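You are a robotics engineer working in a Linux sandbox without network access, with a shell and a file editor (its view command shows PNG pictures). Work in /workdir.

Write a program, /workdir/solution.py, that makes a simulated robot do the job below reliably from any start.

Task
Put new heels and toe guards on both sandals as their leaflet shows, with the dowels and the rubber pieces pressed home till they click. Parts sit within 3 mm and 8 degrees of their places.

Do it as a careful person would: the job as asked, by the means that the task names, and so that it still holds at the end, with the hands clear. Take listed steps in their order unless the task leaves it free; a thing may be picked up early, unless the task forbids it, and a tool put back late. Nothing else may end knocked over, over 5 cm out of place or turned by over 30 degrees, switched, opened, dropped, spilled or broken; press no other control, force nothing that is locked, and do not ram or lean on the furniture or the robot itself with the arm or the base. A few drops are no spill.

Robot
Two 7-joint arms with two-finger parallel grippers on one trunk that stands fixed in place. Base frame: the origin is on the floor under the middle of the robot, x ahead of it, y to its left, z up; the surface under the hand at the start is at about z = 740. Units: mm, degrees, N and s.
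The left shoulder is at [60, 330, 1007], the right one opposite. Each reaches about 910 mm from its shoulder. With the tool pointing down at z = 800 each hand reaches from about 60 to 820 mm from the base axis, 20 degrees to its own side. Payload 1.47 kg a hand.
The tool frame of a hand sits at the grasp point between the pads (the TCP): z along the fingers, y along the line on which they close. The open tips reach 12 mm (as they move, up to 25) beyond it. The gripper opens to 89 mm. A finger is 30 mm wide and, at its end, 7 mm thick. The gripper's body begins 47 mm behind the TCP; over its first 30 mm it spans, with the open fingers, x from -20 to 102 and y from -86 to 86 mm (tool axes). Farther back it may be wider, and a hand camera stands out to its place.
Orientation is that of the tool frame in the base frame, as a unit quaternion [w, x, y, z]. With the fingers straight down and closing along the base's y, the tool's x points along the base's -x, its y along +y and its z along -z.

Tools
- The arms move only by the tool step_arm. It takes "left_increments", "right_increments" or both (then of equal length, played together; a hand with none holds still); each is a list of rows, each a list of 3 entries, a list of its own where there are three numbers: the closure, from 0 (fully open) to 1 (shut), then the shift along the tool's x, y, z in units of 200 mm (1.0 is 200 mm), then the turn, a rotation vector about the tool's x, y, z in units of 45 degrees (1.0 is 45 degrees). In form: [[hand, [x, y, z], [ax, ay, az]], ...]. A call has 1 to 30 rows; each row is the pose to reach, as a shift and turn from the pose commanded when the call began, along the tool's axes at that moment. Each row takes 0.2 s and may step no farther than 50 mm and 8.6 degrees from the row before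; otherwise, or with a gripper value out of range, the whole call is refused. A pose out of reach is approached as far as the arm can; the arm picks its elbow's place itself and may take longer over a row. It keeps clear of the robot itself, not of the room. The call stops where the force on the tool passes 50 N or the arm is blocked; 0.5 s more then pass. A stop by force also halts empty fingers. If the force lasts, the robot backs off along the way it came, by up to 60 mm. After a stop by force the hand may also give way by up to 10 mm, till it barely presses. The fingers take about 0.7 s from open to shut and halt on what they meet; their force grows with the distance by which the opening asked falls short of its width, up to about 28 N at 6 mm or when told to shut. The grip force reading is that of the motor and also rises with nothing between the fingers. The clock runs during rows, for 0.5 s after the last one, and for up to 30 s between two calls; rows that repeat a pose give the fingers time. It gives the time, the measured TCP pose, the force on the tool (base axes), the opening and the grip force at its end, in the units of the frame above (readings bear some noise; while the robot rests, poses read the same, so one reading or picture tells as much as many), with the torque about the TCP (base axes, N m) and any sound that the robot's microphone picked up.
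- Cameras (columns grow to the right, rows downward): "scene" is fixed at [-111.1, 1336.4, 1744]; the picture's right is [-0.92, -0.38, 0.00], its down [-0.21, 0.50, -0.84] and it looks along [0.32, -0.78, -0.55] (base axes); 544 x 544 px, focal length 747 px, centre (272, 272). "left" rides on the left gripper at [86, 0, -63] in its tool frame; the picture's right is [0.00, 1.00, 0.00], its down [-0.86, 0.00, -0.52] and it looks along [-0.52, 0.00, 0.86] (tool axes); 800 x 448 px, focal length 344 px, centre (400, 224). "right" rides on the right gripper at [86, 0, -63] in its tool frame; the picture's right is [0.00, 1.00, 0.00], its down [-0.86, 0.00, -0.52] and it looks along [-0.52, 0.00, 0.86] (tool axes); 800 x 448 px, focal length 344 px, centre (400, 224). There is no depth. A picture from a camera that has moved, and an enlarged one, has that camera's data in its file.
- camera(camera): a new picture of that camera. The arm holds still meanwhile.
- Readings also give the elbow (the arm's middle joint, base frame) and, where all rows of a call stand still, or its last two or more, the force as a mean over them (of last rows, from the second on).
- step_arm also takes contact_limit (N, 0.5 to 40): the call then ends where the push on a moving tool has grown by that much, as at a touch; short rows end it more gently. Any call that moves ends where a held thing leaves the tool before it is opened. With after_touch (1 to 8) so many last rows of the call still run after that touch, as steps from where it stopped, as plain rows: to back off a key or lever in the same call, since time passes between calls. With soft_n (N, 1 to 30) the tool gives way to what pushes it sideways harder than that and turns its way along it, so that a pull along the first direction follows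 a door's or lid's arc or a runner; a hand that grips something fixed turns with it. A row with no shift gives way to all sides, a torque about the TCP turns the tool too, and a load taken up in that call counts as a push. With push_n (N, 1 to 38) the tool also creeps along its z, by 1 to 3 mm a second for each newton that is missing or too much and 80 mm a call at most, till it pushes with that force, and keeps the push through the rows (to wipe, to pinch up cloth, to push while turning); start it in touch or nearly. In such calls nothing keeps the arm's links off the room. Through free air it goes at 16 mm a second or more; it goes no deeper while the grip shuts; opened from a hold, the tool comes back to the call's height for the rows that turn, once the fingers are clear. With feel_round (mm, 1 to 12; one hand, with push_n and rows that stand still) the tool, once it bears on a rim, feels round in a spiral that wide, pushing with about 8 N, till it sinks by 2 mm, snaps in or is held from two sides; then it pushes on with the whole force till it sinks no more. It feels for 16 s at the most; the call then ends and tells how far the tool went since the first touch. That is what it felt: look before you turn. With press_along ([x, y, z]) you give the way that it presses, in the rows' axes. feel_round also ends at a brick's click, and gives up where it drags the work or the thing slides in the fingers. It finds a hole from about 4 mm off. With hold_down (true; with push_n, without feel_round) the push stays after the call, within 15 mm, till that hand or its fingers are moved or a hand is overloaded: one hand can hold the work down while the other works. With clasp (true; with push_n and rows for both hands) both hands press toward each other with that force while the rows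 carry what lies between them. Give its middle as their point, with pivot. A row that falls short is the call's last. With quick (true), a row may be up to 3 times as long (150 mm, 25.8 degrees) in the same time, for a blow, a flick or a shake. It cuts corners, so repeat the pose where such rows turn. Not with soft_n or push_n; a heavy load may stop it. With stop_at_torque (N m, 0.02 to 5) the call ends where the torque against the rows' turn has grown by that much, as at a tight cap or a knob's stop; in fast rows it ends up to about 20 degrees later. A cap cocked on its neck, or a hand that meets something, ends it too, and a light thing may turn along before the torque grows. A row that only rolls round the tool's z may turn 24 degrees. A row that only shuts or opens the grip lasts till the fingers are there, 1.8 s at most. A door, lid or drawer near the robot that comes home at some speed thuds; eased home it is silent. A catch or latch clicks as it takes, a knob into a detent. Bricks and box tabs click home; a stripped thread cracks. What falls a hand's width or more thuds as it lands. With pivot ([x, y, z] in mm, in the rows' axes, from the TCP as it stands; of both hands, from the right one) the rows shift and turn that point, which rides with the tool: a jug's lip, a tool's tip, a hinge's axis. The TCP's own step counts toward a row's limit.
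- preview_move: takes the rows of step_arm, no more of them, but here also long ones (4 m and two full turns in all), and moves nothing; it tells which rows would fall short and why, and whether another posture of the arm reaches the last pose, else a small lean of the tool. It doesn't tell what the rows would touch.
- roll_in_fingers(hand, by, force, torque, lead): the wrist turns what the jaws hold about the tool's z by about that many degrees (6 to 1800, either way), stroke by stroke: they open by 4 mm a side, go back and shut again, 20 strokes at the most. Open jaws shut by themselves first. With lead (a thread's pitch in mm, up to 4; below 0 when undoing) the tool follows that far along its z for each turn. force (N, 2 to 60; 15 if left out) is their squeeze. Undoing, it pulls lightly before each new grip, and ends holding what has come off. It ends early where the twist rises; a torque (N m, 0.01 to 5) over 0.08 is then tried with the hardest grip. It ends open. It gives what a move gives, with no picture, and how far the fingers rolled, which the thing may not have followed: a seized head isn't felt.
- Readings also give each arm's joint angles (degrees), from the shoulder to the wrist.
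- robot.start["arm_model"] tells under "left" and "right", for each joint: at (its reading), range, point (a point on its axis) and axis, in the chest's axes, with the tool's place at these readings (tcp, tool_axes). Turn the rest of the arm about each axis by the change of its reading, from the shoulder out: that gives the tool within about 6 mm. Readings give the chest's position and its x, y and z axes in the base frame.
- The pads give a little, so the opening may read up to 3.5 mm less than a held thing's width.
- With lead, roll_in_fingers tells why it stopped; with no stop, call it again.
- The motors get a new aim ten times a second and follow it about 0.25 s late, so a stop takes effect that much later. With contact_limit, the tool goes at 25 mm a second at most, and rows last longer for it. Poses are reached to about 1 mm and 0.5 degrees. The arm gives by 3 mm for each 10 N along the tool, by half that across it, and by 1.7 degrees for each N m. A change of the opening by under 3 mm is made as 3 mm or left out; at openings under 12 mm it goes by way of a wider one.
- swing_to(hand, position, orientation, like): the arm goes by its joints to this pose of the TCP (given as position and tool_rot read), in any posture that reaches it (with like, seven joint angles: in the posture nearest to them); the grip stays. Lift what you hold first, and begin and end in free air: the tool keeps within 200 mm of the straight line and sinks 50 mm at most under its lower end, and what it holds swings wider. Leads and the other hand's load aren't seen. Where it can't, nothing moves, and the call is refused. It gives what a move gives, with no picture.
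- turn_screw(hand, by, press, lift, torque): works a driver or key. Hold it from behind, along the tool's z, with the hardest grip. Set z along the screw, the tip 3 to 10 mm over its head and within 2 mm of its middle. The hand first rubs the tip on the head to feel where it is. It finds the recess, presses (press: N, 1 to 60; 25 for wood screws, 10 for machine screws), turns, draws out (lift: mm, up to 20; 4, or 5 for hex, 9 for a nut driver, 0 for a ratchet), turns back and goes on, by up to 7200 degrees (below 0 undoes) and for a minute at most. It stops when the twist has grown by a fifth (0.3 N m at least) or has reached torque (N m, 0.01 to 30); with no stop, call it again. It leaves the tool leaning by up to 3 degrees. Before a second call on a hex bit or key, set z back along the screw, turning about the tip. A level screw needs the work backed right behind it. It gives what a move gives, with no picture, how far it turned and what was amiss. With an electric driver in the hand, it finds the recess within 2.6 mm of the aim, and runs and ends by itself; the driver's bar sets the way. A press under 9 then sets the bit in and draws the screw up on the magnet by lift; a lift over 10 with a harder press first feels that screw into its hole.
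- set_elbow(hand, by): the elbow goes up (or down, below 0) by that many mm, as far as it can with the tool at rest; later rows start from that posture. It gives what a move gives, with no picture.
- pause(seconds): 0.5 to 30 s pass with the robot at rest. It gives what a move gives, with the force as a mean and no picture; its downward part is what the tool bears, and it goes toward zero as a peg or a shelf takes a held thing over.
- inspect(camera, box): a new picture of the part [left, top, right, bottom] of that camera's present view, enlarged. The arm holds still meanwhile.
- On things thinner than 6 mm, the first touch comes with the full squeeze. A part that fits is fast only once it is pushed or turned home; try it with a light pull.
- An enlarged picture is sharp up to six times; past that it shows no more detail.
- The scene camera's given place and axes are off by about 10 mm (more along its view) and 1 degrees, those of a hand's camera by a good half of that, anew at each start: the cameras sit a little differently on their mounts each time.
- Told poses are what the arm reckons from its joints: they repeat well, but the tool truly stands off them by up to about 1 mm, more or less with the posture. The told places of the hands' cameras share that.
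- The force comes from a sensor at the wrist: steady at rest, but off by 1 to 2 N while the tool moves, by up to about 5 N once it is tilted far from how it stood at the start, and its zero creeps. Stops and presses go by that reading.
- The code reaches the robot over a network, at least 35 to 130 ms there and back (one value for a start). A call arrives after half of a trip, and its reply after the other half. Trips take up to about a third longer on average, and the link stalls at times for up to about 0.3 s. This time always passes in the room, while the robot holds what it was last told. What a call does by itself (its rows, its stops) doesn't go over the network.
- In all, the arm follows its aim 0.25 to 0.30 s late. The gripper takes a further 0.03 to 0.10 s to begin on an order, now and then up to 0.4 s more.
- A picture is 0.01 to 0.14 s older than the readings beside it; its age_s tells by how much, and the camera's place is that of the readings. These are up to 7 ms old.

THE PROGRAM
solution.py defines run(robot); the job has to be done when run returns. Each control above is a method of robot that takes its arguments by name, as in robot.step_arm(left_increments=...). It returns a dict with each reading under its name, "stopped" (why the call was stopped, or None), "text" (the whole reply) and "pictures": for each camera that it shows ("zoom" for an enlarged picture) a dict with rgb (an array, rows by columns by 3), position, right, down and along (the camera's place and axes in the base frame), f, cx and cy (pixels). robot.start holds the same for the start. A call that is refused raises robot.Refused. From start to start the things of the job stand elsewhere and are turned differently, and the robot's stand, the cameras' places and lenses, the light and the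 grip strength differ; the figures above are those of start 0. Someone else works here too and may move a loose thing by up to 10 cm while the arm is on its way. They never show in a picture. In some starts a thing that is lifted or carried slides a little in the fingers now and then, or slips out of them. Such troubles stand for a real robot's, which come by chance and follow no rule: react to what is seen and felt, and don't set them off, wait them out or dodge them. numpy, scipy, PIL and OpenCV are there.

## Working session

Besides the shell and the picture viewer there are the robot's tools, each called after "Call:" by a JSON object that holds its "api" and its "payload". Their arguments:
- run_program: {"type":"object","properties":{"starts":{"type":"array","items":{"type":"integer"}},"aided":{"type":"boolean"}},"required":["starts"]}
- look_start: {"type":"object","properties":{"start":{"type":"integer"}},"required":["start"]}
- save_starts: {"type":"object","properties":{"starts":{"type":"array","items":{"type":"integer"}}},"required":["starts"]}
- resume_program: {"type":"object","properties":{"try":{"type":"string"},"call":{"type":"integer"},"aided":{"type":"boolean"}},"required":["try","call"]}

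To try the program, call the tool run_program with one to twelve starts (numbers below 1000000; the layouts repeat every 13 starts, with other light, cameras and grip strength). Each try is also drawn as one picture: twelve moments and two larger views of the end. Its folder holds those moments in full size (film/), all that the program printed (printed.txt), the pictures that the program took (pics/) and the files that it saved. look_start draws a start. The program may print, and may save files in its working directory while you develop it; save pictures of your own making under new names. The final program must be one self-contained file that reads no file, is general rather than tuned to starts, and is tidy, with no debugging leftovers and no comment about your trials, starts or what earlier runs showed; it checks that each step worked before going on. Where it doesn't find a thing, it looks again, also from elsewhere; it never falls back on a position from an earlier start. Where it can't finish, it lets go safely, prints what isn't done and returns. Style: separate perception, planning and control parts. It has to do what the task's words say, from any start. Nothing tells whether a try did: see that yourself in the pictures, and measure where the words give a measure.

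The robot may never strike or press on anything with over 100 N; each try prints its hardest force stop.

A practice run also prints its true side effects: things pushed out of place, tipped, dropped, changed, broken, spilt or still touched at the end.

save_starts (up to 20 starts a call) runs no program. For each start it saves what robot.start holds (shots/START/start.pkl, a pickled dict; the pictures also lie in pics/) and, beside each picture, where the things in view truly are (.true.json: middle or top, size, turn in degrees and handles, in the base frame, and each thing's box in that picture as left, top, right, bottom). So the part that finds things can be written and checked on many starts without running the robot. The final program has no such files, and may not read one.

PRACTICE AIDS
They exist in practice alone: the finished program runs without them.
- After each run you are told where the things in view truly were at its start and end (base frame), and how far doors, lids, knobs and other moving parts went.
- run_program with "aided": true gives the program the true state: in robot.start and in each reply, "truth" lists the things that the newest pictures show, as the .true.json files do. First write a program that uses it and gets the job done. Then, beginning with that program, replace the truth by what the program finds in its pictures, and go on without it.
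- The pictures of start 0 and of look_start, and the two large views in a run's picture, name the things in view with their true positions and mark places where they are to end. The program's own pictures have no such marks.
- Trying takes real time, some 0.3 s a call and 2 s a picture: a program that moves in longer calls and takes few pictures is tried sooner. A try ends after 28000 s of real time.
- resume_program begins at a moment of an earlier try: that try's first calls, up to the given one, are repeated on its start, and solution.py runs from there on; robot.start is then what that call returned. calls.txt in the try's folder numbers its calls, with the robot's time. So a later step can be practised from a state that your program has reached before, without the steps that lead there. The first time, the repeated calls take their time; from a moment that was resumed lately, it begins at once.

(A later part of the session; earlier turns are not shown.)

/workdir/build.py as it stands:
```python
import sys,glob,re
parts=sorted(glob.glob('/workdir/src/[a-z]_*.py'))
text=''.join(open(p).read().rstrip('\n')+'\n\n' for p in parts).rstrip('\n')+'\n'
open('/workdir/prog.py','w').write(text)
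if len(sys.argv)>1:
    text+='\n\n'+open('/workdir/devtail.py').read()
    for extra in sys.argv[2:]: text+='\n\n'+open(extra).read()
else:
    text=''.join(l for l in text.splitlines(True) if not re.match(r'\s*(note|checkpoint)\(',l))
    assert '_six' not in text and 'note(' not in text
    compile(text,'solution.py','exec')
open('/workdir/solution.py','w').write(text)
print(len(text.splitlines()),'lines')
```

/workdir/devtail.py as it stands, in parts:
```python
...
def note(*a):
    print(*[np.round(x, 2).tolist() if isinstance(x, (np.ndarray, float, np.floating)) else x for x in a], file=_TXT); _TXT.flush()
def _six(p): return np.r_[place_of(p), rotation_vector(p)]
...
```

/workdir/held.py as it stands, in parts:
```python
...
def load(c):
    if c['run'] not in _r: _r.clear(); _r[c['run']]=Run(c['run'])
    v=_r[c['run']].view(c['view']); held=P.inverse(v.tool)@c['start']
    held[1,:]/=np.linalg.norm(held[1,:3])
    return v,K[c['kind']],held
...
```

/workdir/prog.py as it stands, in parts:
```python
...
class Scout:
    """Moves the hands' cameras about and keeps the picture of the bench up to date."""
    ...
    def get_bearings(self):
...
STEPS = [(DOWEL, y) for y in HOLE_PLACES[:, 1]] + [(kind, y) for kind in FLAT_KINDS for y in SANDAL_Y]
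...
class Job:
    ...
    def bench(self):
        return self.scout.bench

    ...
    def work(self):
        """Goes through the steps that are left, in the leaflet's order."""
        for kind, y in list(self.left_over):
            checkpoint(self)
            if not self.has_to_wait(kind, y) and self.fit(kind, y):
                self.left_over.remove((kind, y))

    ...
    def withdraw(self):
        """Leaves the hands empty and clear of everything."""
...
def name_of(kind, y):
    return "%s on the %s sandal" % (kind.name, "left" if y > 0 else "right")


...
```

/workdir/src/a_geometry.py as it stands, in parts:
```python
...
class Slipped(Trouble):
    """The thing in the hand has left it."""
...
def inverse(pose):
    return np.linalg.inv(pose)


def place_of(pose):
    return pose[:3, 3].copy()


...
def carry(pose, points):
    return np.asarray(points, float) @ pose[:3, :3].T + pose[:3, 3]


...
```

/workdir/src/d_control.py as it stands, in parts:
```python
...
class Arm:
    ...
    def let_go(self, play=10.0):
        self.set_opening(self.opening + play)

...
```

```bash
cd /workdir && cat src/a_geometry.py; cat devtail.py ex/land.py ex/forced2.py
```

```text
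"""Fits new heels and toe guards to the two sandals on the cobbler's stand.

The leaflet's order is kept: dowels, heel lifts, heel blocks, heel tips, toe guards.
Units are mm, degrees, N and s; a pose is a 4 x 4 matrix.
"""
from collections import namedtuple
from copy import copy
from functools import lru_cache, partial
from itertools import dropwhile, product

import cv2
import numpy as np
from scipy import fft, linalg, ndimage, sparse
from scipy.optimize import least_squares
from scipy.spatial import ConvexHull, KDTree
from scipy.spatial.transform import Rotation


class Trouble(Exception):
    """A step did not work out; it may be tried again."""


class Slipped(Trouble):
    """The thing in the hand has left it."""

    def __init__(self, place):
        super().__init__("it left the fingers")
        self.place = place


class OutOfReach(Trouble):
    """The arm cannot follow."""


class NotToBeHad(Trouble):
    """A part is nowhere to be seen, or lies where no hand can take it."""


SETBACKS = (Trouble, ValueError)  # the latter comes of a fit or a plan that has too little to go by


# =============================================================================
# Geometry
# =============================================================================

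DOWN = np.diag([-1.0, 1.0, -1.0, 1.0])


def shift(x=0.0, y=0.0, z=0.0):
    pose = np.eye(4)
    pose[:3, 3] = x, y, z
    return pose


def turn(x=0.0, y=0.0, z=0.0):
    """The pose that turns by a rotation vector."""
    pose = np.eye(4)
    pose[:3, :3] = Rotation.from_rotvec([x, y, z], degrees=True).as_matrix()
    return pose


def offset(six):
    return shift(*six[:3]) @ turn(*six[3:])


def inverse(pose):
    return np.linalg.inv(pose)


def place_of(pose):
    return pose[:3, 3].copy()


def placed_at(pose, position):
    moved = pose.copy()
    moved[:3, 3] = position
    return moved


def rotation_vector(pose):
    return Rotation.from_matrix(pose[:3, :3]).as_rotvec(degrees=True)


def azimuth(direction):
    return np.degrees(np.arctan2(direction[1], direction[0]))


def yaw_of(pose):
    return azimuth(pose[:3, 0])


def angle_between(a, b):
    return np.degrees(np.arctan2(np.linalg.norm(np.cross(a, b)), np.dot(a, b)))


def swing(a, b):
    """The rotation vector that takes direction a to direction b by the shortest way."""
    axis = np.cross(a, b)
    return axis / max(np.linalg.norm(axis), 1e-9) * angle_between(a, b)


def tilt_of(pose):
    return angle_between(pose[:3, 2], (0, 0, 1))


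def leaned(pose, pivot, direction):
    """The pose turned about the pivot so that its z points in the direction."""
    return shift(*pivot) @ turn(*swing(pose[:3, 2], direction)) @ shift(*-pivot) @ pose


def wrap(angle):
    return (angle + 180.0) % 360.0 - 180.0


def carry(pose, points):
    return np.asarray(points, float) @ pose[:3, :3].T + pose[:3, 3]


def gap(a, b):
    """The level distance between two poses."""
    return float(np.linalg.norm(a[:2, 3] - b[:2, 3]))


def circle(radius, x=0.0, y=0.0, count=24):
    angles = np.arange(count) * 2 * np.pi / count
    return np.c_[x + radius * np.cos(angles), y + radius * np.sin(angles)]


def rectangle(x0, x1, y0, y1):
    return np.array([(x0, y0), (x1, y0), (x1, y1), (x0, y1)], float)


def at_height(outline, z):
    return np.c_[outline, np.full(len(outline), float(z))]


def grid(xs, ys, z):
    """Level points, as an array [y, x, 3]."""
    return np.dstack([*np.meshgrid(xs, ys), np.full((len(ys), len(xs)), z)])


def box(x0, x1, y0, y1, z0, z1):
    outline = rectangle(x0, x1, y0, y1)
    return np.vstack([at_height(outline, z0), at_height(outline, z1)])


def along_line(corners, spacing, closed=True):
    """Evenly spread points on a polygon, and its direction at each."""
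    path = np.vstack([corners, corners[:1]]) if closed else np.asarray(corners, float)
    sides = np.diff(path, axis=0)
    lengths = np.linalg.norm(sides, axis=1)
    ends = np.cumsum(lengths)
    count = max(int(round(ends[-1] / spacing)), 2)
    way = (np.arange(count) + 0.5) * ends[-1] / count
    side = np.searchsorted(ends, way)
    directions = sides[side] / lengths[side, None]
    return path[side + 1] - directions * (ends[side] - way)[:, None], directions


def prism(outline, bottom, top):
    return np.vstack([at_height(outline, bottom), np.c_[outline, np.broadcast_to(top, len(outline))]])


def thinned(points, cell):
    """One of the points for each cube of this size."""
    return points[np.unique(np.floor(points / cell), axis=0, return_index=True)[1]]


def skin(corners, spacing):
    """Points spread over the surface of a convex body."""
    points = []
    for a, b, c in corners[ConvexHull(corners).simplices]:
        n = int(max(np.linalg.norm(b - a), np.linalg.norm(c - a), np.linalg.norm(c - b)) / spacing) + 1
        points += [a + (i * (b - a) + j * (c - a)) / n for i in range(n + 1) for j in range(n + 1 - i)]
    return thinned(np.array(points), 0.6 * spacing)


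class Solid:
    """A convex body that the hand has to keep clear of and that the camera cannot see through."""

    def __init__(self, corners):
        planes = np.unique(ConvexHull(corners).equations.round(5), axis=0)
        self.normals, self.offsets = planes[:, :3], planes[:, 3]
        self.low, self.high = corners.min(0), corners.max(0)

    def distance(self, points, horizon=20.0):
        """How near the nearest of the points comes; below 0 if it is inside."""
        near = points
        for axis in (2, 1, 0):
            near = near[(near[:, axis] > self.low[axis] - horizon) & (near[:, axis] < self.high[axis] + horizon)]
        return float((near @ self.normals.T + self.offsets).max(1).min(initial=horizon))

    def top_at(self, points):
        """The height of its upper side over or under each point; minus infinity beside it."""
        slants = np.where(np.abs(self.normals[:, 2]) < 1e-6, 1e-6, self.normals[:, 2])
        heights = -(points[:, :2] @ self.normals[:, :2].T + self.offsets) / slants
        top, bottom = heights[:, slants > 0].min(1), heights[:, slants < 0].max(1)
        return np.where(top >= bottom, top, -np.inf)

    def hides(self, eye, points):
        rates = (points - eye) @ self.normals.T
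        cuts = -(self.normals @ eye + self.offsets) / np.where(rates == 0, 1e-9, rates)
        return np.where(rates < 0, cuts, 0).max(-1) < np.where(rates >= 0, cuts, 0.99).min(-1).clip(max=0.99)


# =============================================================================
# The hand, in the tool's axes
# =============================================================================

FULL_OPENING = 88.8
FINGER_HALF_WIDTH = 15.0
CAMERA_TILT = 31.1
# The camera as it should sit: the picture's right, its down, the line of sight, the place.
MOUNT = np.array([[0.0, -0.8562, -0.5167, 86.0],
                  [1.0, 0.0, 0.0, 0.0],
                  [0.0, -0.5167, 0.8562, -63.0],
                  [0.0, 0.0, 0.0, 1.0]])


def finger_reach(opening):
    """How far the finger tips stand beyond the TCP: they swing forward as they close."""
    return -30.0 + np.sqrt(55.0 ** 2 - (opening / 2 - 8.9) ** 2)


def finger_boxes(opening):
    """The fingers as boxes (x0, x1, y0, y1, z0, z1)."""
    inner, tip = opening / 2, finger_reach(opening)
    boxes = [(-15, 15, inner, inner + 7, tip - 42, tip), (-12, 12, inner + 5, inner + 14, tip - 55, tip - 8)]
    return boxes + [(x0, x1, -y1, -y0, z0, z1) for x0, x1, y0, y1, z0, z1 in boxes]


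@lru_cache(maxsize=None)
def hand_points(opening):
    """Points on the surface of the whole hand."""
    inner, tip = opening / 2, finger_reach(opening)
    link = np.vstack([box(-10, 10, inner + 5, inner + 22, tip - 50, tip - 38),
                      box(-8, 8, 20, min(inner + 52, 87), -75, -56)])
    body = np.vstack([box(-22, 22, -53, 53, -60, -47), box(-37, 37, -53, 53, -150, -140)])
    bodies = [link, link * (1, -1, 1), body, box(-58, -33, -16, 16, -125, -85), box(72, 113, -24, 24, -104, -64),
              box(30, 80, -10, 10, -135, -100), box(-52, 52, -52, 52, -300, -150)]
    return np.vstack([skin(box(*bounds), 4.0) for bounds in finger_boxes(opening)]
                     + [skin(corners, 9.0) for corners in bodies])


# =============================================================================
# The things of the job
#
# A part's origin lies in its underside, between its two holes; once it is in
# place its x points to the sandal's toe. The stand's origin lies between the
# two heel seats, with the same axes.
# =============================================================================

class Shape:
    """Convex solids, and lines drawn on their faces, as a camera sees them."""

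    def __init__(self, solids=(), lines=(), spacing=2.0):
        self.solids = [np.asarray(solid, float) for solid in solids]
        self.spacing = spacing
        self.lines = [(*along_line(corners, spacing * closeness, closed), np.array(normal, float))
                      for corners, normal, closed, closeness in lines]
        self.corners = np.vstack(self.solids or [points for points, _, _ in self.lines])
        self.middle = (self.corners.min(0) + self.corners.max(0)) / 2

    def edges(self, eye):
        """Points on the edges that show from the eye (in the shape's axes), and their directions."""
        seen = [(points, directions) for points, directions, normal in self.lines
                if np.dot(normal, eye - points[0]) > 0.15 * np.linalg.norm(eye - points[0])]
        for solid in self.solids:
            sight = turn(*swing([0, 0, 1], solid.mean(0) - eye))[:3, :3]
            rays = (solid - eye) @ sight
            rim = cv2.convexHull(np.float32(1000 * rays[:, :2] / rays[:, 2:]), returnPoints=False)
            seen.append(along_line(solid[rim[:, 0]], self.spacing))
        return np.vstack([p for p, _ in seen]), np.vstack([d for _, d in seen])


def face_line(outline, z, facing=1, closed=True, closeness=1.0):
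    return at_height(outline, z), (0, 0, facing), closed, closeness


def hole_lines(radius, half_spacing, z, facing=1):
    return [face_line(circle(radius, 0, side * half_spacing), z, facing, closeness=0.75) for side in (-1, 1)]


def heel_outline(scale):
    angles = np.radians(np.linspace(90, 270, 15))
    back = np.c_[-1.7 + 27.3 * np.cos(angles), 26.1 * np.sin(angles)]
    return scale * np.vstack([[(26.1, -25.0), (26.1, 25.0)], back])


def guard_outline(scale):
    half = np.array([(-10.6, 26.0), (2.0, 24.3), (8.0, 22.0), (13.4, 18.2), (17.9, 12.9), (20.9, 6.6)])
    return scale * np.vstack([half, [(22.0, 0.0)], half[::-1] * (1, -1)])


def slab(under, top, height, hole_radius, hole_y, through):
    lines = [face_line(under, 0, -1), face_line(top, height)] + hole_lines(hole_radius, hole_y, 0, -1)
    return Shape([np.vstack([at_height(under, 0), at_height(top, height)])],
                 lines + (hole_lines(hole_radius, hole_y, height) if through else []))


def rod(profile, y=0.0):
    return np.vstack([at_height(circle(radius, 0, y), z) for z, radius in profile])


@lru_cache(maxsize=None)
def dowel_shape(hidden=0.0):
    """A dowel of which the lowest part is hidden in a hole."""
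    foot = [(hidden, 5.0)] if hidden else [(0.0, 3.3), (1.5, 5.0)]
    lines = [face_line(circle(3.3), DOWEL_LENGTH, closeness=0.5)]
    lines += [] if hidden else [face_line(circle(3.3), 0, -1, closeness=0.5)]
    return Shape([rod(foot + [(DOWEL_LENGTH - 2.5, 5.0), (DOWEL_LENGTH, 3.3)])], lines, spacing=1.2)


def sandal_solids(y):
    """A sandal on its last, filled out down to the table."""
    sections = [(28, 27, 0), (55, 27, 13), (80, 33, 30), (105, 42, 37), (135, 45, 37), (160, 41, 37), (185, 30, 37),
                (200, 19, 37), (209, 5, 37)]
    solids = [prism(heel_outline(1.05) + (0, y), -SEAT_HEIGHT, 0)]
    for stretch in (sections[0:2], sections[1:4], sections[3:]):
        rim = np.array([(x, y + side * half, z) for x, half, z in stretch for side in (1, -1)])
        solids.append(prism(rim[:, :2], -SEAT_HEIGHT, rim[:, 2]))
    return solids


TABLE_Z = 740.0
SEAT_HEIGHT = 75.0
SANDAL_Y = (60.0, -60.0)
HOLE_Y = 11.0
PIN_Y, PIN_LENGTH = 12.0, 6.0
DOWEL_LENGTH = 56.0
RACK_FLOOR = 5.0
RACK_SLOTS = (-67.5, -22.5, 22.5, 67.5)
PLATE = box(-40, 131, -116, 116, -SEAT_HEIGHT, 10 - SEAT_HEIGHT)
POSTS = [rod([(10 - SEAT_HEIGHT, 21.0), (0.0, 12.0)], y) + (15.0, 0.0, 0.0) for y in SANDAL_Y]
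STAND_SOLIDS = [PLATE] + [solid for y in SANDAL_Y for solid in sandal_solids(y)]

# tint: red over green, green over blue and brightness, as logarithms and against the table.
# grip: how high over the underside the finger tips hold it. site: its x and z on the stand.
# entry: how high over its site it meets its hole, dowels or pins.
Kind = namedtuple("Kind", "name number shape height tint grip site entry clicks")
DOWEL = Kind("dowel", 4, dowel_shape(), DOWEL_LENGTH, (0.14, 0.27, -0.2), 37.0, (0.0, -12.0), 12.0, True)
LIFT = Kind("heel lift", 2, slab(heel_outline(1.02), heel_outline(1.0), 8.0, 5.5, HOLE_Y, True),
            8.0, (0.04, 0.12, 0.03), 1.5, (0.0, 0.0), 44.0, False)
BLOCK = Kind("heel block", 2, slab(heel_outline(1.0), heel_outline(0.895), 30.0, 5.5, HOLE_Y, True),
             30.0, (0.26, 0.13, -0.65), 11.0, (0.0, 8.0), 36.0, False)
TIP = Kind("heel tip", 2, slab(heel_outline(0.895), heel_outline(0.89), 10.0, 5.25, HOLE_Y, False),
           10.0, (0.0, -0.04, -1.25), 2.5, (0.0, 38.0), 6.0, True)
GUARD = Kind("toe guard", 2, slab(guard_outline(1.0), guard_outline(1.0), 10.0, 3.25, PIN_Y, False),
             10.0, (0.49, 0.93, -0.58), 2.5, (174.0, 37.5), PIN_LENGTH, True)
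RACK = Kind("dowel block", 1, Shape([box(-85, 85, -22, 22, 0, 22)], [face_line(rectangle(-85, 85, -22, 22), 22)]),
            22.0, DOWEL.tint, None, None, None, False)
FLAT_KINDS = (LIFT, BLOCK, TIP, GUARD)
HEEL_KINDS = (LIFT, BLOCK, TIP)
RUBBER_KINDS = (TIP, GUARD)

HOLE = Shape(lines=[face_line(circle(5.25), 0)], spacing=0.8)
HOLE_PLACES = np.array([(0.0, y + side * HOLE_Y, 0.0) for y in SANDAL_Y for side in (1, -1)])
HOLES = Shape(lines=[face_line(circle(5.25, 0, y), 0) for _, y, _ in HOLE_PLACES], spacing=1.5)
BLIND_HOLES = {TIP.name: Shape(lines=hole_lines(5.25, HOLE_Y, 0, -1)),
               GUARD.name: Shape(lines=hole_lines(3.25, PIN_Y, 0, -1))}
SEAT = Shape(lines=hole_lines(5.25, HOLE_Y, 0) + [face_line(heel_outline(1.015)[1:], 0, closed=False)])
PINS = Shape([rod([(0, 3.0), (PIN_LENGTH - 1, 3.0), (PIN_LENGTH, 2.0)], y) for y in (PIN_Y, -PIN_Y)],
             hole_lines(2.0, PIN_Y, PIN_LENGTH), spacing=0.8)
LEAFLET = Shape(lines=[(np.array([(141, 210, 265), (0, 210, 0), (0, -210, 0), (141, -210, 265)], float),
                        (-0.88, 0, 0.47), False, 1.0)], spacing=6.0)
LEAFLET_SOLID = np.array([(x, y, z) for x, z in ((-4, 0), (137, 268), (195, 0)) for y in (-214, 214)], float)


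def slots_of(rack):
    return [rack @ shift(x, 0, RACK_FLOOR) for x in RACK_SLOTS]


def turned_over(kind, pose):
    return pose @ shift(z=kind.height) @ turn(x=180)


def same_poses(kind, pose):
    """The poses that are as good as this one: a dowel's two ends are alike."""
    return [pose, turned_over(kind, pose)] if kind is DOWEL else [pose]


class Part:
    """A thing of the job and where it is believed to be."""

    def __init__(self, kind, pose):
        self.kind, self.pose = kind, pose

    @property
    def middle(self):
        return carry(self.pose, self.kind.shape.middle)

    @property
    def solid(self):
        return Solid(carry(self.pose, self.kind.shape.corners))
# ---- development only: records what happens
import pickle as _pickle, time as _time, traceback as _tb, sys as _sys
_LOG = {"calls": [], "views": [], "fits": []}
_TXT = open("trace.txt", "w")
def note(*a):
    print(*[np.round(x, 2).tolist() if isinstance(x, (np.ndarray, float, np.floating)) else x for x in a], file=_TXT); _TXT.flush()
def _six(p): return np.r_[place_of(p), rotation_vector(p)]
class _Rec:
    def __init__(s, robot):
        s._r = robot; s.start = robot.start; s.Refused = robot.Refused; s.n = 0; s.k = 0; s.truth = robot.start.get("truth")
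        for k, p in robot.start.get("pictures", {}).items(): p["n"] = 0; p["name"] = k; p["k"] = 0
        _LOG["rec"] = s
    def __getattr__(s, name):
        def call(**k):
            r = getattr(s._r, name)(**k); s.n += 1
            for kk, p in r.get("pictures", {}).items(): s.k += 1; p["n"] = s.n; p["name"] = kk; p["k"] = s.k
            if r.get("truth") is not None: s.truth = r["truth"]
            _LOG["calls"].append((s.n, name, k, {a: b for a, b in r.items() if a != "pictures"}))
            if name == "step_arm":
                h = "left" if "left_increments" in k else "right"
                ex = [l[:110] for l in r["text"].split("\n") if not l.startswith(("left", "right", "chest", "clock", "truth"))]
                note("   #%d" % s.n, h[0], len(k[h + "_increments"]), r["clock"], r[h + "_position"], "F", r[h + "_wrist_force"], "w", r[h + "_grip_width"], "j7", r[h + "_joint angles"][6], ex or "")
            else: note("   #%d" % s.n, name, k)
            return r
        return call
_view_init = View.__init__
def _vi(self, picture, tcp, opening, mount, *a):
    _view_init(self, picture, tcp, opening, mount, *a)
    self.n = len(_LOG["views"])
    _LOG["views"].append(dict(picture={k: v for k, v in picture.items() if k != "rgb"}, tcp=tcp, opening=opening, mount=mount,
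                              truth=_LOG["rec"].truth, caller=[f.name for f in _tb.extract_stack()[-6:-1]]))
View.__init__ = _vi
_fit_shape = fit_shape
def fit_shape(view, shape, pose, freedom, *a, **k):
    f = _fit_shape(view, shape, pose, freedom, *a, **k)
    view = view[-1] if isinstance(view, list) else view
    pts = shape.edges(carry(inverse(f.pose), view.eye))[0]
    w = carry(f.pose, pts)
    _LOG["fits"].append(dict(view=view.n, start=pose, pose=f.pose, support=f.support, freedom=freedom, px=np.float32(view.project(w[view.shows(w)])),
                             caller=_sys._getframe(1).f_code.co_name))
    return f
_run = run
def run(robot):
    t = _time.time()
    try:
        (globals().get("experiment") or _run)(_Rec(robot))
    except Exception:
        _tb.print_exc(file=_TXT); _TXT.flush(); print("EXC", repr(_sys.exc_info()[1]), [f.name for f in _tb.extract_tb(_sys.exc_info()[2])][2:])
    finally:
        _LOG["pictures"] = _LOG["rec"].k; n = _LOG.pop("rec").n
        _pickle.dump(_LOG, open("log.pkl", "wb"))
        print("calls", n, "real", round(_time.time() - t))
def _freeze(o):
    if isinstance(o, Kind): return ("__kind", o.name)
    if isinstance(o, _Rec): return ("__robot",)
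    if isinstance(o, (Arm, Bench, Part, Reach, Job, Crew, Scout)): return ("__obj", id(o), type(o).__name__, {k: _freeze(v) for k, v in o.__dict__.items() if k != "readings"})
    if isinstance(o, list): return [_freeze(x) for x in o]
    if type(o) is tuple: return ("__tuple", [_freeze(x) for x in o])
    if isinstance(o, dict): return {k: _freeze(v) for k, v in o.items()}
    return o
def _thaw(o, robot, readings, seen):
    if isinstance(o, tuple) and o and isinstance(o[0], str):
        if o[0] == "__kind": return {k.name: k for k in (DOWEL, RACK) + FLAT_KINDS}[o[1]]
        if o[0] == "__robot": return robot
        if o[0] == "__tuple": return tuple(_thaw(x, robot, readings, seen) for x in o[1])
        if o[0] == "__obj":
            if o[1] not in seen:
                x = seen[o[1]] = object.__new__(globals()[o[2]])
                x.__dict__.update({k: _thaw(v, robot, readings, seen) for k, v in o[3].items()})
                if o[2] == "Arm": x.readings = readings
            return seen[o[1]]
    if isinstance(o, list): return [_thaw(x, robot, readings, seen) for x in o]
    if isinstance(o, dict): return {k: _thaw(v, robot, readings, seen) for k, v in o.items()}
    return o
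def checkpoint(job):
    n = _LOG["rec"].n
    _LOG.setdefault("checkpoints", {})[n] = _freeze(job); note("CHECKPOINT", n)
def restore(robot, folder, n):
    robot.n = n
    return _thaw(_pickle.load(open("/workdir/runs/%s/log.pkl" % folder, "rb"))["checkpoints"][n], robot, dict(robot.start), {})
def experiment(robot):
    job = Job(robot); job.scout.get_bearings(); bench = job.bench
    first = int(robot.start["left_position"][0] * 10) % 3 % 2
    seen = []
    for k, (kind, y) in enumerate(STEPS[:4]):
        if k < first:
            job.fit(kind, y); continue
        y = STEPS[first + (k % 2) * (2 - first)][1] if first else STEPS[(k * 3) % 4][1]
        site = bench.site(kind, y)
        try:
            plan, part = job.choose(kind, site); job.take(plan, part); arm = plan.arm
            job.line_up(arm, placed_at(inverse(site) @ plan.target, (0, 0, 0)), y)
            arm.let_go(14.0)
        except Trouble as t:
            print(t); job.crew.disengage(); continue
        arm.move(arm.aim, rest=5)
        found = {}
        for x in (-60, 40):
            job.scout.look_from(*plan_view(bench, job.crew.arms, job.scout.on_stand(x, 0, 300)))
            for t in robot.truth:
                if t["name"] == "dowel" and t["tilt"] > 3: found[tuple(t["centre"])] = t
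        new = [t for c, t in found.items() if all(np.linalg.norm(np.array(c) - s) > 6 for s in seen)]
        seen += [np.array(t["centre"]) for t in new]
        note("LANDED", y, [(carry(inverse(bench.stand), t["centre"]) + (0, 0, 75)).round().tolist() for t in new], new[:1])
# the whole job, with drops made on purpose to exercise the recovery
_line_up = Job.line_up
_DROPS = {}
def _dropping(self, arm, spin, y):
    kind = arm.load.kind; rng = _DROPS["rng"]
    key = (kind.name, y)
    if key not in _DROPS:
        _DROPS[key] = 1
        if rng.uniform() < (0.2 if kind is DOWEL else 0.7):
            tool = self.bench.site(kind, y) @ spin @ inverse(arm.load.pose)
            back = turn(z=heading(tool))[:3, 0] * (15.0 if kind is DOWEL else 45.0)
            z = tool[2, 3] + 5 + (76 if kind is DOWEL else kind.entry + 25)
            top = raised_to(arm.aim, z); end = raised_to(shift(*back) @ tool, z)
            path = arm._path(arm.aim, top, 40.0) + [top] + arm._path(top, end, 40.0) + [end] * 12
            k = int(rng.integers(1, 11))
            rows = [[arm.closure if i < k else 1 - min(arm.opening + 20, 88) / 88.8, (place_of(inverse(arm.aim) @ p) / 200).tolist(),
                     (rotation_vector(inverse(arm.aim) @ p) / 45).tolist()] for i, p in enumerate(path[:k + 3])]
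            arm.ask_opening(arm.opening + 20)
            arm._order(arm.robot.step_arm, **{arm.side + "_increments": rows}); arm.aim = path[k + 2]
            note("DROP", kind.name, k, _six(arm.pose)[:3])
            raise Slipped(place_of(arm.pose))
    return _line_up(self, arm, spin, y)
Job.line_up = _dropping
_examine = Scout.examine
def _ex(self, kind, point):
    r = _examine(self, kind, point)
    note("  TRUE", [(t["centre"], t["tilt"]) for t in self.robot.truth or [] if t["name"] == kind.name and np.linalg.norm(np.array(t["centre"]) - point) < 40])
    return r
Scout.examine = _ex
def experiment(robot):
    _DROPS["rng"] = np.random.default_rng(int(robot.start["left_position"][0] * 10 + robot.start["right_position"][1]) + 7)
    _run(robot)
```

```bash
cd /workdir && ls runs | tail -30; cat runs/028_start302/calls.txt | head -5; python3 - <<'E'
import pickle,glob
for f in glob.glob('runs/028_start302/*'): print(f)
E
cat tr.sh nt.sh truth.py; sed -n 315,325p src/c_planning.py
```

```text
027_start204
027_start205
027_start206
027_start207
027_start208
027_start209
027_start210
027_start211
028_start300
028_start301
028_start302
028_start303
028_start304
028_start305
028_start306
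028_start307
028_start308
028_start309
028_start310
028_start312
029_start3
030_start3
031_start1
031_start10
031_start4
031_start5
031_start6
031_start7
031_start8
031_start9
1 4.4 s step_arm
2 7.1 s step_arm
3 7.1 s camera
4 10.7 s step_arm
5 10.8 s camera
runs/028_start302/film
runs/028_start302/calls.txt
runs/028_start302/solution.py
runs/028_start302/printed.txt
runs/028_start302/pics
runs/028_start302/film.png
#!/bin/bash
# tr.sh run from to
awk -v a="#$2 " -v b="#$3 " 'index($0,a){f=1} f{print} index($0,b){exit}' /workdir/runs/$1/trace.txt | sed -e "s/'stopped in row \([0-9]*\).*force on the tool changed[^']*'/touch \1/" -e 's/np.float64//' -e 's/array//' -e 's/^ *//' -e "s/ {'camera.*//" | cut -c1-${4:-170}
#!/bin/bash
grep -v '^   #' /workdir/runs/$1/trace.txt | grep -E "$2" | sed -e 's/np.float64//' -e 's/array//' -e 's/\(\.[0-9][0-9]\)[0-9]*/\1/g' -e 's/, / /g' | cut -c1-${3:-150}
"""truth.py run name [from] : prints the truth of things with that name whenever it changes by more than 6 mm and rests"""
from off import *
r=Run(sys.argv[1]); last=None; prev=None; k=0
for n,name,a,rep in r.log['calls']:
    if rep.get('truth') and n>=int(sys.argv[3] if len(sys.argv)>3 else 0) and n<=int(sys.argv[4] if len(sys.argv)>4 else 1e9):
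        b=np.array([t['centre']+[t['tilt']] for t in rep['truth'] if t['name']==sys.argv[2]])
        if last is None or b.shape!=last.shape or (b.size and np.abs(b-last).max()>6):
            print(n,np.int32(b).tolist()); last=b; k+=1
            if k>25: break

def plan_transfer(bench, arms, part, site, limit=ROUGH):
    """The best plan to bring the part to the site in one grasp; None if there is none that costs under the limit."""
    solids = bench.solids(but=part)
    best = None
    for grasp in grasps_of(part.kind):
        for plan in pick_options(bench, arms, part, grasp, solids) if grasp.cost < limit else ():
            plan = plan_placing(bench, plan, part.kind, site, solids) if plan.cost < limit else plan
            if plan.cost < limit:
                best, limit = plan, plan.cost - 0.01
    return best
```

```bash
cd /workdir && cat > ex/land2.py <<'E'
# dowel steps only, with drops made on purpose at the stance, to exercise the recovery
_line_up = Job.line_up
_DROPS = {}
def _dropping(self, arm, spin, y):
    out = _line_up(self, arm, spin, y)
    kind = arm.load.kind; rng = _DROPS["rng"]
    key = (kind.name, y)
    if key not in _DROPS:
        _DROPS[key] = 1
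        if rng.uniform() < 0.7:
            arm.let_go(14.0)
            note("DROP", kind.name, _six(arm.pose)[:3])
            raise Slipped(place_of(arm.pose))
    return out
Job.line_up = _dropping
_examine = Scout.examine
def _ex(self, kind, point):
    r = _examine(self, kind, point)
    note("  TRUE", [((carry(inverse(self.bench.stand), t["centre"]) + (0, 0, 75)).round().tolist(), t["centre"], t["tilt"]) for t in self.robot.truth or [] if t["name"] == kind.name and np.linalg.norm(np.array(t["centre"]) - point) < 40])
    return r
Scout.examine = _ex
def experiment(robot):
    _DROPS["rng"] = np.random.default_rng(int(robot.start["left_position"][0] * 10 + robot.start["right_position"][1]) + 7)
    job = Job(robot); job.scout.get_bearings()
    job.left_over = list(STEPS[:4])
    job.work(); job.work(); job.withdraw()
    print("left", [name_of(*s) for s in job.left_over])
E
python3 build.py dev ex/land2.py && python3 -c "import solution"
```

```text
2546 lines
```

Call:
{"api": "run_program", "payload": {"starts": [0,1,3,4,6,7,9,10], "aided": true}}

```text
start 0: the program ran to its end; ended at 5491 s after 1931 calls; force stops 0; side effects: none; picture: runs/032_start0/film.png
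truly, at the start (base frame, mm): heel lift middle [288.0, 224.0, 744.0], turned -175.0 degrees; heel block middle [456.0, 162.0, 755.0], turned 76.0 degrees; heel lift middle [375.0, 205.0, 744.0], turned -89.0 degrees; heel block middle [554.0, 141.0, 755.0], turned -158.0 degrees; dowel middle [287.0, 84.0, 773.0], turned -107.0 degrees; dowel middle [274.0, 41.0, 773.0], turned -107.0 degrees; heel tip middle [467.0, -194.0, 745.0], turned 81.0 degrees; toe guard middle [254.0, -150.0, 745.0], turned -116.0 degrees; dowel middle [261.0, -3.0, 773.0], turned -107.0 degrees; dowel middle [248.0, -46.0, 773.0], turned -107.0 degrees; heel tip middle [565.0, -199.0, 745.0], turned 15.0 degrees; toe guard middle [377.0, -165.0, 745.0], turned -108.0 degrees; sandal leaflet middle [730.0, -22.0, 873.0], turned -91.0 degrees; dowel block middle [267.0, 19.0, 751.0], turned -107.0 degrees; phone middle [410.0, 350.0, 779.0], turned -90.0 degrees; foam cover middle [480.0, 315.0, 766.0], turned -90.0 degrees
truly, at the end (base frame, mm): heel lift middle [288.0, 224.0, 744.0], turned -175.0 degrees; heel block middle [456.0, 162.0, 755.0], turned 76.0 degrees; heel lift middle [375.0, 205.0, 744.0], turned -89.0 degrees; heel block middle [554.0, 141.0, 755.0], turned -158.0 degrees; dowel middle [380.0, -59.0, 831.0], turned -90.0 degrees; dowel middle [380.0, 41.0, 831.0], turned -90.0 degrees; heel tip middle [467.0, -194.0, 745.0], turned 81.0 degrees; toe guard middle [254.0, -150.0, 745.0], turned -116.0 degrees; dowel middle [375.0, 27.0, 755.0], turned 85.0 degrees; dowel middle [380.0, 63.0, 831.0], turned -90.0 degrees; heel tip middle [565.0, -199.0, 745.0], turned 15.0 degrees; toe guard middle [377.0, -165.0, 745.0], turned -108.0 degrees; microphone middle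 [480.0, 395.0, 786.0], turned -90.0 degrees; ring light base middle [440.0, 550.0, 756.0], turned -90.0 degrees; lower pole middle [550.0, 395.0, 789.0], turned -90.0 degrees; phone middle [410.0, 350.0, 779.0], turned -90.0 degrees
dowel on the left sandal: it left the fingers
dowel on the right sandal: the fingers shut to 0.0 mm, not to 10.0
dowel on the right sandal: the fingers shut to 45.1 mm, not to 56.0
dowel on the right sandal: no dowel is to be seen where a hand can take it
dowel on the right sandal: the fingers shut to 0.0 mm, not to 10.0
dowel on the right sandal: no dowel is to be seen where a hand can take it
dowel on the right sandal: the fingers shut to 44.8 mm, not to 56.0
dowel on the right sandal: the fingers shut to 0.0 mm, not to 10.0
dowel on the right sandal: the dowel is no longer where it was
dowel on the right sandal: the fingers shut to 45.1 mm, not to 56.0
dowel on the right sandal: the dowel is no longer where it was
dowel on the right sandal: the dowel is no longer where it was
dowel on the right sandal: the fingers shut to 44.8 mm, not to 56.0
dowel on the right sandal: no dowel is to be seen where a hand can take it
left ['dowel on the right sandal']
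calls 1931 real 6009

start 1: the program ran to its end; ended at 924 s after 414 calls; force stops 0; side effects: none; picture: runs/032_start1/film.png
truly, at the start (base frame, mm): heel lift middle [409.0, 157.0, 744.0], turned -111.0 degrees; heel block middle [502.0, 147.0, 755.0], turned -82.0 degrees; heel lift middle [414.0, 245.0, 744.0], turned 16.0 degrees; heel block middle [649.0, 150.0, 755.0], turned 63.0 degrees; dowel middle [379.0, 59.0, 773.0], turned -104.0 degrees; dowel middle [368.0, 15.0, 773.0], turned -104.0 degrees; heel tip middle [541.0, -199.0, 745.0], turned -105.0 degrees; toe guard middle [427.0, -142.0, 745.0], turned -93.0 degrees; dowel middle [357.0, -28.0, 773.0], turned -104.0 degrees; dowel middle [346.0, -72.0, 773.0], turned -104.0 degrees; heel tip middle [662.0, -207.0, 745.0], turned 156.0 degrees; toe guard middle [462.0, -232.0, 745.0], turned 86.0 degrees; dowel block middle [362.0, -7.0, 751.0], turned -104.0 degrees; battery pack middle [400.0, 350.0, 751.0], turned -90.0 degrees; phone middle [510.0, 350.0, 779.0], turned -90.0 degrees; foam cover middle [580.0, 315.0, 766.0], turned -90.0 degrees
truly, at the end (base frame, mm): heel lift middle [410.0, 158.0, 744.0], turned -110.0 degrees; heel block middle [502.0, 147.0, 755.0], turned -83.0 degrees; heel lift middle [414.0, 245.0, 744.0], turned 16.0 degrees; dowel middle [480.0, -81.0, 831.0], turned -42.0 degrees; dowel middle [480.0, -59.0, 831.0], turned 48.0 degrees; heel tip middle [541.0, -199.0, 745.0], turned -105.0 degrees; toe guard middle [427.0, -142.0, 745.0], turned -93.0 degrees; dowel middle [480.0, 39.0, 831.0], turned 62.0 degrees; dowel middle [480.0, 62.0, 831.0], turned -45.0 degrees; heel tip middle [662.0, -207.0, 745.0], turned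 156.0 degrees; toe guard middle [462.0, -232.0, 745.0], turned 86.0 degrees; microphone middle [580.0, 395.0, 786.0], turned -90.0 degrees; phone middle [510.0, 350.0, 779.0], turned -90.0 degrees; ring light base middle [540.0, 550.0, 756.0], turned -90.0 degrees; lower pole middle [650.0, 395.0, 789.0], turned -90.0 degrees; ring light parts board middle [580.0, 350.0, 752.0], turned -90.0 degrees
dowel on the left sandal: it left the fingers
dowel on the left sandal: it left the fingers
dowel on the right sandal: it left the fingers
dowel on the right sandal: it left the fingers
left []
calls 414 real 975

start 3: the program ran to its end; ended at 4483 s after 1749 calls; force stops 0; side effects: sd dowel0 on the floor; picture: runs/032_start3/film.png
truly, at the start (base frame, mm): heel lift middle [255.0, 199.0, 744.0], turned -8.0 degrees; heel block middle [482.0, 148.0, 755.0], turned 5.0 degrees; heel lift middle [379.0, 177.0, 744.0], turned -39.0 degrees; heel block middle [563.0, 202.0, 755.0], turned -173.0 degrees; dowel middle [318.0, 78.0, 773.0], turned -91.0 degrees; dowel middle [317.0, 33.0, 773.0], turned -91.0 degrees; heel tip middle [405.0, -239.0, 745.0], turned -154.0 degrees; toe guard middle [236.0, -128.0, 745.0], turned -98.0 degrees; dowel middle [316.0, -12.0, 773.0], turned -91.0 degrees; dowel middle [315.0, -57.0, 773.0], turned -91.0 degrees; heel tip middle [587.0, -197.0, 745.0], turned 40.0 degrees; toe guard middle [497.0, -188.0, 745.0], turned -83.0 degrees; dowel block middle [316.0, 10.0, 751.0], turned -91.0 degrees; phone middle [410.0, 350.0, 779.0], turned -90.0 degrees; foam cover middle [480.0, 315.0, 766.0], turned -90.0 degrees; sandal leaflet middle [719.0, 67.0, 873.0], turned -89.0 degrees
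truly, at the end (base frame, mm): heel lift middle [255.0, 199.0, 744.0], turned -8.0 degrees; heel block middle [482.0, 148.0, 755.0], turned 5.0 degrees; heel lift middle [379.0, 177.0, 744.0], turned -39.0 degrees; heel block middle [563.0, 202.0, 755.0], turned -173.0 degrees; dowel middle [380.0, -59.0, 831.0], turned -134.0 degrees; heel tip middle [405.0, -239.0, 745.0], turned -154.0 degrees; toe guard middle [236.0, -128.0, 745.0], turned -98.0 degrees; dowel middle [380.0, 39.0, 831.0], turned 78.0 degrees; dowel middle [380.0, 61.0, 831.0], turned -102.0 degrees; heel tip middle [587.0, -197.0, 745.0], turned 40.0 degrees; toe guard middle [497.0, -188.0, 745.0], turned -83.0 degrees; microphone middle [480.0, 395.0, 786.0], turned -90.0 degrees; ring light base middle [440.0, 550.0, 756.0], turned -90.0 degrees; lower pole middle [550.0, 395.0, 789.0], turned -90.0 degrees; phone middle [410.0, 350.0, 779.0], turned -90.0 degrees; ring light parts board middle [480.0, 350.0, 752.0], turned -90.0 degrees
dowel on the left sandal: it left the fingers
dowel on the left sandal: it left the fingers
dowel on the right sandal: it left the fingers
dowel on the right sandal: it left the fingers
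dowel on the right sandal: the fingers shut to 45.5 mm, not to 56.0
dowel on the right sandal: no dowel is to be seen where a hand can take it
dowel on the right sandal: no dowel is to be seen where a hand can take it
dowel on the right sandal: the fingers shut to 0.0 mm, not to 10.0
dowel on the right sandal: the fingers shut to 0.0 mm, not to 10.0
dowel on the right sandal: the fingers shut to 0.0 mm, not to 10.0
dowel on the right sandal: the dowel is no longer where it was
dowel on the right sandal: the dowel is no longer where it was
dowel on the right sandal: the fingers shut to 0.0 mm, not to 10.0
dowel on the right sandal: no dowel is to be seen where a hand can take it
dowel on the right sandal: no dowel is to be seen where a hand can take it
left ['dowel on the right sandal']
calls 1749 real 4100

start 4: the program ran to its end; ended at 1417 s after 626 calls; force stops 0; side effects: none; picture: runs/032_start4/film.png
truly, at the start (base frame, mm): heel lift middle [293.0, 190.0, 744.0], turned -168.0 degrees; heel block middle [314.0, 276.0, 755.0], turned -95.0 degrees; heel lift middle [392.0, 253.0, 744.0], turned -90.0 degrees; heel block middle [493.0, 219.0, 755.0], turned -14.0 degrees; dowel middle [294.0, 97.0, 773.0], turned -86.0 degrees; dowel middle [298.0, 52.0, 773.0], turned -86.0 degrees; heel tip middle [381.0, -164.0, 745.0], turned 6.0 degrees; toe guard middle [276.0, -119.0, 745.0], turned -1.0 degrees; dowel middle [301.0, 7.0, 773.0], turned -86.0 degrees; dowel middle [305.0, -38.0, 773.0], turned -86.0 degrees; heel tip middle [469.0, -132.0, 745.0], turned 152.0 degrees; toe guard middle [378.0, -94.0, 745.0], turned 44.0 degrees; dowel block middle [299.0, 29.0, 751.0], turned -86.0 degrees; foam cover middle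 [480.0, 365.0, 766.0], turned -90.0 degrees; phone middle [410.0, 400.0, 779.0], turned -90.0 degrees; upper pole middle [550.0, 355.0, 781.0], turned -90.0 degrees
truly, at the end (base frame, mm): heel lift middle [293.0, 190.0, 744.0], turned -168.0 degrees; heel block middle [314.0, 276.0, 755.0], turned -95.0 degrees; heel lift middle [391.0, 260.0, 744.0], turned -86.0 degrees; heel block middle [493.0, 219.0, 755.0], turned -14.0 degrees; dowel middle [380.0, -32.0, 831.0], turned 17.0 degrees; dowel middle [380.0, -8.0, 831.0], turned 46.0 degrees; heel tip middle [381.0, -164.0, 745.0], turned 6.0 degrees; toe guard middle [276.0, -119.0, 745.0], turned -1.0 degrees; dowel middle [380.0, 89.0, 831.0], turned -44.0 degrees; dowel middle [380.0, 111.0, 831.0], turned -16.0 degrees; heel tip middle [469.0, -132.0, 745.0], turned 152.0 degrees; toe guard middle [378.0, -94.0, 745.0], turned 44.0 degrees; microphone middle [480.0, 445.0, 786.0], turned -90.0 degrees; phone middle [410.0, 400.0, 779.0], turned -90.0 degrees; lower pole middle [550.0, 445.0, 789.0], turned -90.0 degrees; foam cover middle [480.0, 365.0, 766.0], turned -90.0 degrees
dowel on the left sandal: it left the fingers
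dowel on the left sandal: it left the fingers
dowel on the left sandal: the hands are in each other's way
dowel on the left sandal: it left the fingers
dowel on the right sandal: it left the fingers
dowel on the right sandal: it left the fingers
dowel on the right sandal: it left the fingers
left []
calls 626 real 1457

start 6: the program ran to its end; ended at 811 s after 404 calls; force stops 0; side effects: none; picture: runs/032_start6/film.png
truly, at the start (base frame, mm): heel lift middle [311.0, 53.0, 744.0], turned 71.0 degrees; heel block middle [421.0, 50.0, 755.0], turned -122.0 degrees; heel lift middle [302.0, 151.0, 744.0], turned -147.0 degrees; heel block middle [509.0, 54.0, 755.0], turned -85.0 degrees; dowel middle [281.0, -21.0, 773.0], turned -78.0 degrees; dowel middle [291.0, -65.0, 773.0], turned -78.0 degrees; heel tip middle [431.0, -300.0, 745.0], turned -149.0 degrees; toe guard middle [290.0, -293.0, 745.0], turned -155.0 degrees; dowel middle [300.0, -109.0, 773.0], turned -78.0 degrees; dowel middle [310.0, -153.0, 773.0], turned -78.0 degrees; heel tip middle [529.0, -291.0, 745.0], turned -140.0 degrees; toe guard middle [358.0, -264.0, 745.0], turned -91.0 degrees; dowel block middle [296.0, -87.0, 751.0], turned -78.0 degrees; phone middle [410.0, 250.0, 779.0], turned -90.0 degrees; foam cover middle [480.0, 215.0, 766.0], turned -90.0 degrees; upper pole middle [550.0, 205.0, 781.0], turned -90.0 degrees
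truly, at the end (base frame, mm): heel lift middle [311.0, 53.0, 744.0], turned 71.0 degrees; heel block middle [421.0, 50.0, 755.0], turned -122.0 degrees; heel lift middle [302.0, 151.0, 744.0], turned -147.0 degrees; heel block middle [509.0, 54.0, 755.0], turned -85.0 degrees; dowel middle [380.0, -181.0, 831.0], turned -164.0 degrees; dowel middle [380.0, -160.0, 831.0], turned -167.0 degrees; heel tip middle [431.0, -300.0, 745.0], turned -149.0 degrees; toe guard middle [290.0, -293.0, 745.0], turned -155.0 degrees; dowel middle [380.0, -61.0, 831.0], turned -15.0 degrees; dowel middle [380.0, -40.0, 831.0], turned -105.0 degrees; heel tip middle [529.0, -291.0, 745.0], turned -140.0 degrees; toe guard middle [358.0, -264.0, 745.0], turned -91.0 degrees; microphone middle [480.0, 295.0, 786.0], turned -90.0 degrees; lower pole middle [550.0, 295.0, 789.0], turned -90.0 degrees; phone middle [410.0, 250.0, 779.0], turned -90.0 degrees; ring light parts board middle [480.0, 250.0, 752.0], turned -90.0 degrees
dowel on the left sandal: it left the fingers
dowel on the left sandal: the left hand met something on its way
dowel on the right sandal: it left the fingers
dowel on the right sandal: the dowel is -4.3 mm off its height
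dowel on the right sandal: it left the fingers
left []
calls 404 real 830

start 7: the program ran to its end; ended at 860 s after 400 calls; force stops 0; side effects: none; picture: runs/032_start7/film.png
truly, at the start (base frame, mm): heel lift middle [288.0, 195.0, 744.0], turned -5.0 degrees; heel block middle [599.0, 174.0, 755.0], turned 64.0 degrees; heel lift middle [413.0, 206.0, 744.0], turned -115.0 degrees; heel block middle [623.0, 266.0, 755.0], turned -161.0 degrees; dowel middle [338.0, 109.0, 773.0], turned -92.0 degrees; dowel middle [337.0, 64.0, 773.0], turned -92.0 degrees; heel tip middle [444.0, -113.0, 745.0], turned 6.0 degrees; toe guard middle [362.0, -167.0, 745.0], turned -1.0 degrees; dowel middle [335.0, 19.0, 773.0], turned -92.0 degrees; dowel middle [334.0, -26.0, 773.0], turned -92.0 degrees; heel tip middle [562.0, -160.0, 745.0], turned 62.0 degrees; toe guard middle [290.0, -88.0, 745.0], turned -87.0 degrees; dowel block middle [336.0, 42.0, 751.0], turned -92.0 degrees; phone middle [460.0, 400.0, 779.0], turned -90.0 degrees; battery pack middle [350.0, 400.0, 751.0], turned -90.0 degrees; foam cover middle [530.0, 365.0, 766.0], turned -90.0 degrees
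truly, at the end (base frame, mm): heel lift middle [288.0, 195.0, 744.0], turned -5.0 degrees; heel lift middle [412.0, 206.0, 744.0], turned -116.0 degrees; dowel middle [430.0, -30.0, 831.0], turned -74.0 degrees; dowel middle [430.0, -7.0, 831.0], turned -121.0 degrees; heel tip middle [444.0, -113.0, 745.0], turned 6.0 degrees; dowel middle [513.0, 27.0, 755.0], turned -39.0 degrees; dowel middle [430.0, 110.0, 831.0], turned 30.0 degrees; heel tip middle [562.0, -160.0, 745.0], turned 62.0 degrees; toe guard middle [290.0, -88.0, 745.0], turned -87.0 degrees; microphone middle [530.0, 445.0, 786.0], turned -90.0 degrees; phone middle [460.0, 400.0, 779.0], turned -90.0 degrees; lower pole middle [600.0, 445.0, 789.0], turned -90.0 degrees; ring light base middle [490.0, 600.0, 756.0], turned -90.0 degrees; foam cover middle [530.0, 365.0, 766.0], turned -90.0 degrees; ring light parts board middle [530.0, 400.0, 752.0], turned -90.0 degrees; battery pack middle [350.0, 400.0, 751.0], turned -90.0 degrees
dowel on the left sandal: it left the fingers
dowel on the right sandal: it left the fingers
dowel on the right sandal: it left the fingers
dowel on the right sandal: the dowel is -6.6 mm off its height
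left []
calls 400 real 1001

start 9: the program ran to its end; ended at 540 s after 282 calls; force stops 0; side effects: none; picture: runs/032_start9/film.png
truly, at the start (base frame, mm): heel lift middle [301.0, 238.0, 744.0], turned 65.0 degrees; heel block middle [263.0, 154.0, 755.0], turned -77.0 degrees; heel lift middle [349.0, 148.0, 744.0], turned -135.0 degrees; heel block middle [453.0, 181.0, 755.0], turned -29.0 degrees; dowel middle [274.0, 65.0, 773.0], turned -89.0 degrees; dowel middle [275.0, 20.0, 773.0], turned -89.0 degrees; heel tip middle [457.0, -218.0, 745.0], turned -25.0 degrees; toe guard middle [242.0, -155.0, 745.0], turned 36.0 degrees; dowel middle [276.0, -25.0, 773.0], turned -89.0 degrees; dowel middle [277.0, -70.0, 773.0], turned -89.0 degrees; heel tip middle [543.0, -191.0, 745.0], turned 16.0 degrees; toe guard middle [327.0, -185.0, 745.0], turned -174.0 degrees; phone middle [410.0, 350.0, 779.0], turned -90.0 degrees; dowel block middle [276.0, -2.0, 751.0], turned -89.0 degrees; foam cover middle [480.0, 315.0, 766.0], turned -90.0 degrees; battery pack middle [300.0, 350.0, 751.0], turned -90.0 degrees
truly, at the end (base frame, mm): heel lift middle [301.0, 238.0, 744.0], turned 65.0 degrees; heel block middle [263.0, 154.0, 755.0], turned -77.0 degrees; heel lift middle [349.0, 148.0, 744.0], turned -135.0 degrees; heel block middle [453.0, 181.0, 755.0], turned -29.0 degrees; dowel middle [380.0, -82.0, 831.0], turned 112.0 degrees; dowel middle [380.0, -58.0, 831.0], turned -74.0 degrees; heel tip middle [457.0, -218.0, 745.0], turned -25.0 degrees; toe guard middle [242.0, -155.0, 745.0], turned 36.0 degrees; dowel middle [380.0, 38.0, 831.0], turned -90.0 degrees; dowel middle [380.0, 60.0, 831.0], turned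 -90.0 degrees; heel tip middle [543.0, -191.0, 745.0], turned 16.0 degrees; toe guard middle [328.0, -185.0, 745.0], turned -173.0 degrees; microphone middle [480.0, 395.0, 786.0], turned -90.0 degrees; lower pole middle [550.0, 395.0, 789.0], turned -90.0 degrees; phone middle [410.0, 350.0, 779.0], turned -90.0 degrees; ring light parts board middle [480.0, 350.0, 752.0], turned -90.0 degrees
dowel on the right sandal: it left the fingers
dowel on the right sandal: the left hand met something on its way
dowel on the right sandal: it left the fingers
left []
calls 282 real 574

start 10: the program ran to its end; ended at 1629 s after 607 calls; force stops 0; side effects: none; picture: runs/032_start10/film.png
truly, at the start (base frame, mm): heel lift middle [413.0, 109.0, 744.0], turned -138.0 degrees; heel block middle [555.0, 119.0, 755.0], turned 125.0 degrees; heel lift middle [439.0, 203.0, 744.0], turned -84.0 degrees; heel block middle [708.0, 104.0, 755.0], turned 108.0 degrees; dowel middle [425.0, 7.0, 773.0], turned -90.0 degrees; dowel middle [425.0, -38.0, 773.0], turned -90.0 degrees; heel tip middle [685.0, -199.0, 745.0], turned 52.0 degrees; toe guard middle [426.0, -190.0, 745.0], turned -149.0 degrees; dowel middle [425.0, -83.0, 773.0], turned -90.0 degrees; dowel middle [425.0, -128.0, 773.0], turned -90.0 degrees; heel tip middle [638.0, -284.0, 745.0], turned 40.0 degrees; toe guard middle [512.0, -253.0, 745.0], turned -149.0 degrees; dowel block middle [425.0, -60.0, 751.0], turned -90.0 degrees; battery pack middle [450.0, 300.0, 751.0], turned -90.0 degrees; phone middle [560.0, 300.0, 779.0], turned -90.0 degrees; foam cover middle [630.0, 265.0, 766.0], turned -90.0 degrees
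truly, at the end (base frame, mm): heel lift middle [413.0, 109.0, 744.0], turned -138.0 degrees; heel block middle [555.0, 119.0, 755.0], turned 125.0 degrees; heel lift middle [439.0, 203.0, 744.0], turned -84.0 degrees; heel block middle [708.0, 104.0, 755.0], turned 108.0 degrees; dowel middle [530.0, -131.0, 831.0], turned -8.0 degrees; dowel middle [530.0, -109.0, 831.0], turned -16.0 degrees; heel tip middle [685.0, -199.0, 745.0], turned 52.0 degrees; toe guard middle [426.0, -190.0, 745.0], turned -149.0 degrees; dowel middle [530.0, -12.0, 831.0], turned -91.0 degrees; dowel middle [530.0, 11.0, 831.0], turned 134.0 degrees; heel tip middle [638.0, -284.0, 745.0], turned 40.0 degrees; toe guard middle [512.0, -253.0, 745.0], turned -149.0 degrees; ring light base middle [590.0, 500.0, 756.0], turned -90.0 degrees; phone middle [560.0, 300.0, 779.0], turned -90.0 degrees; microphone middle [630.0, 345.0, 786.0], turned -90.0 degrees; battery pack middle [450.0, 300.0, 751.0], turned -90.0 degrees
dowel on the left sandal: it left the fingers
dowel on the right sandal: it left the fingers
dowel on the right sandal: it left the fingers
dowel on the right sandal: it left the fingers
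dowel on the right sandal: it left the fingers
left []
calls 607 real 1738
```

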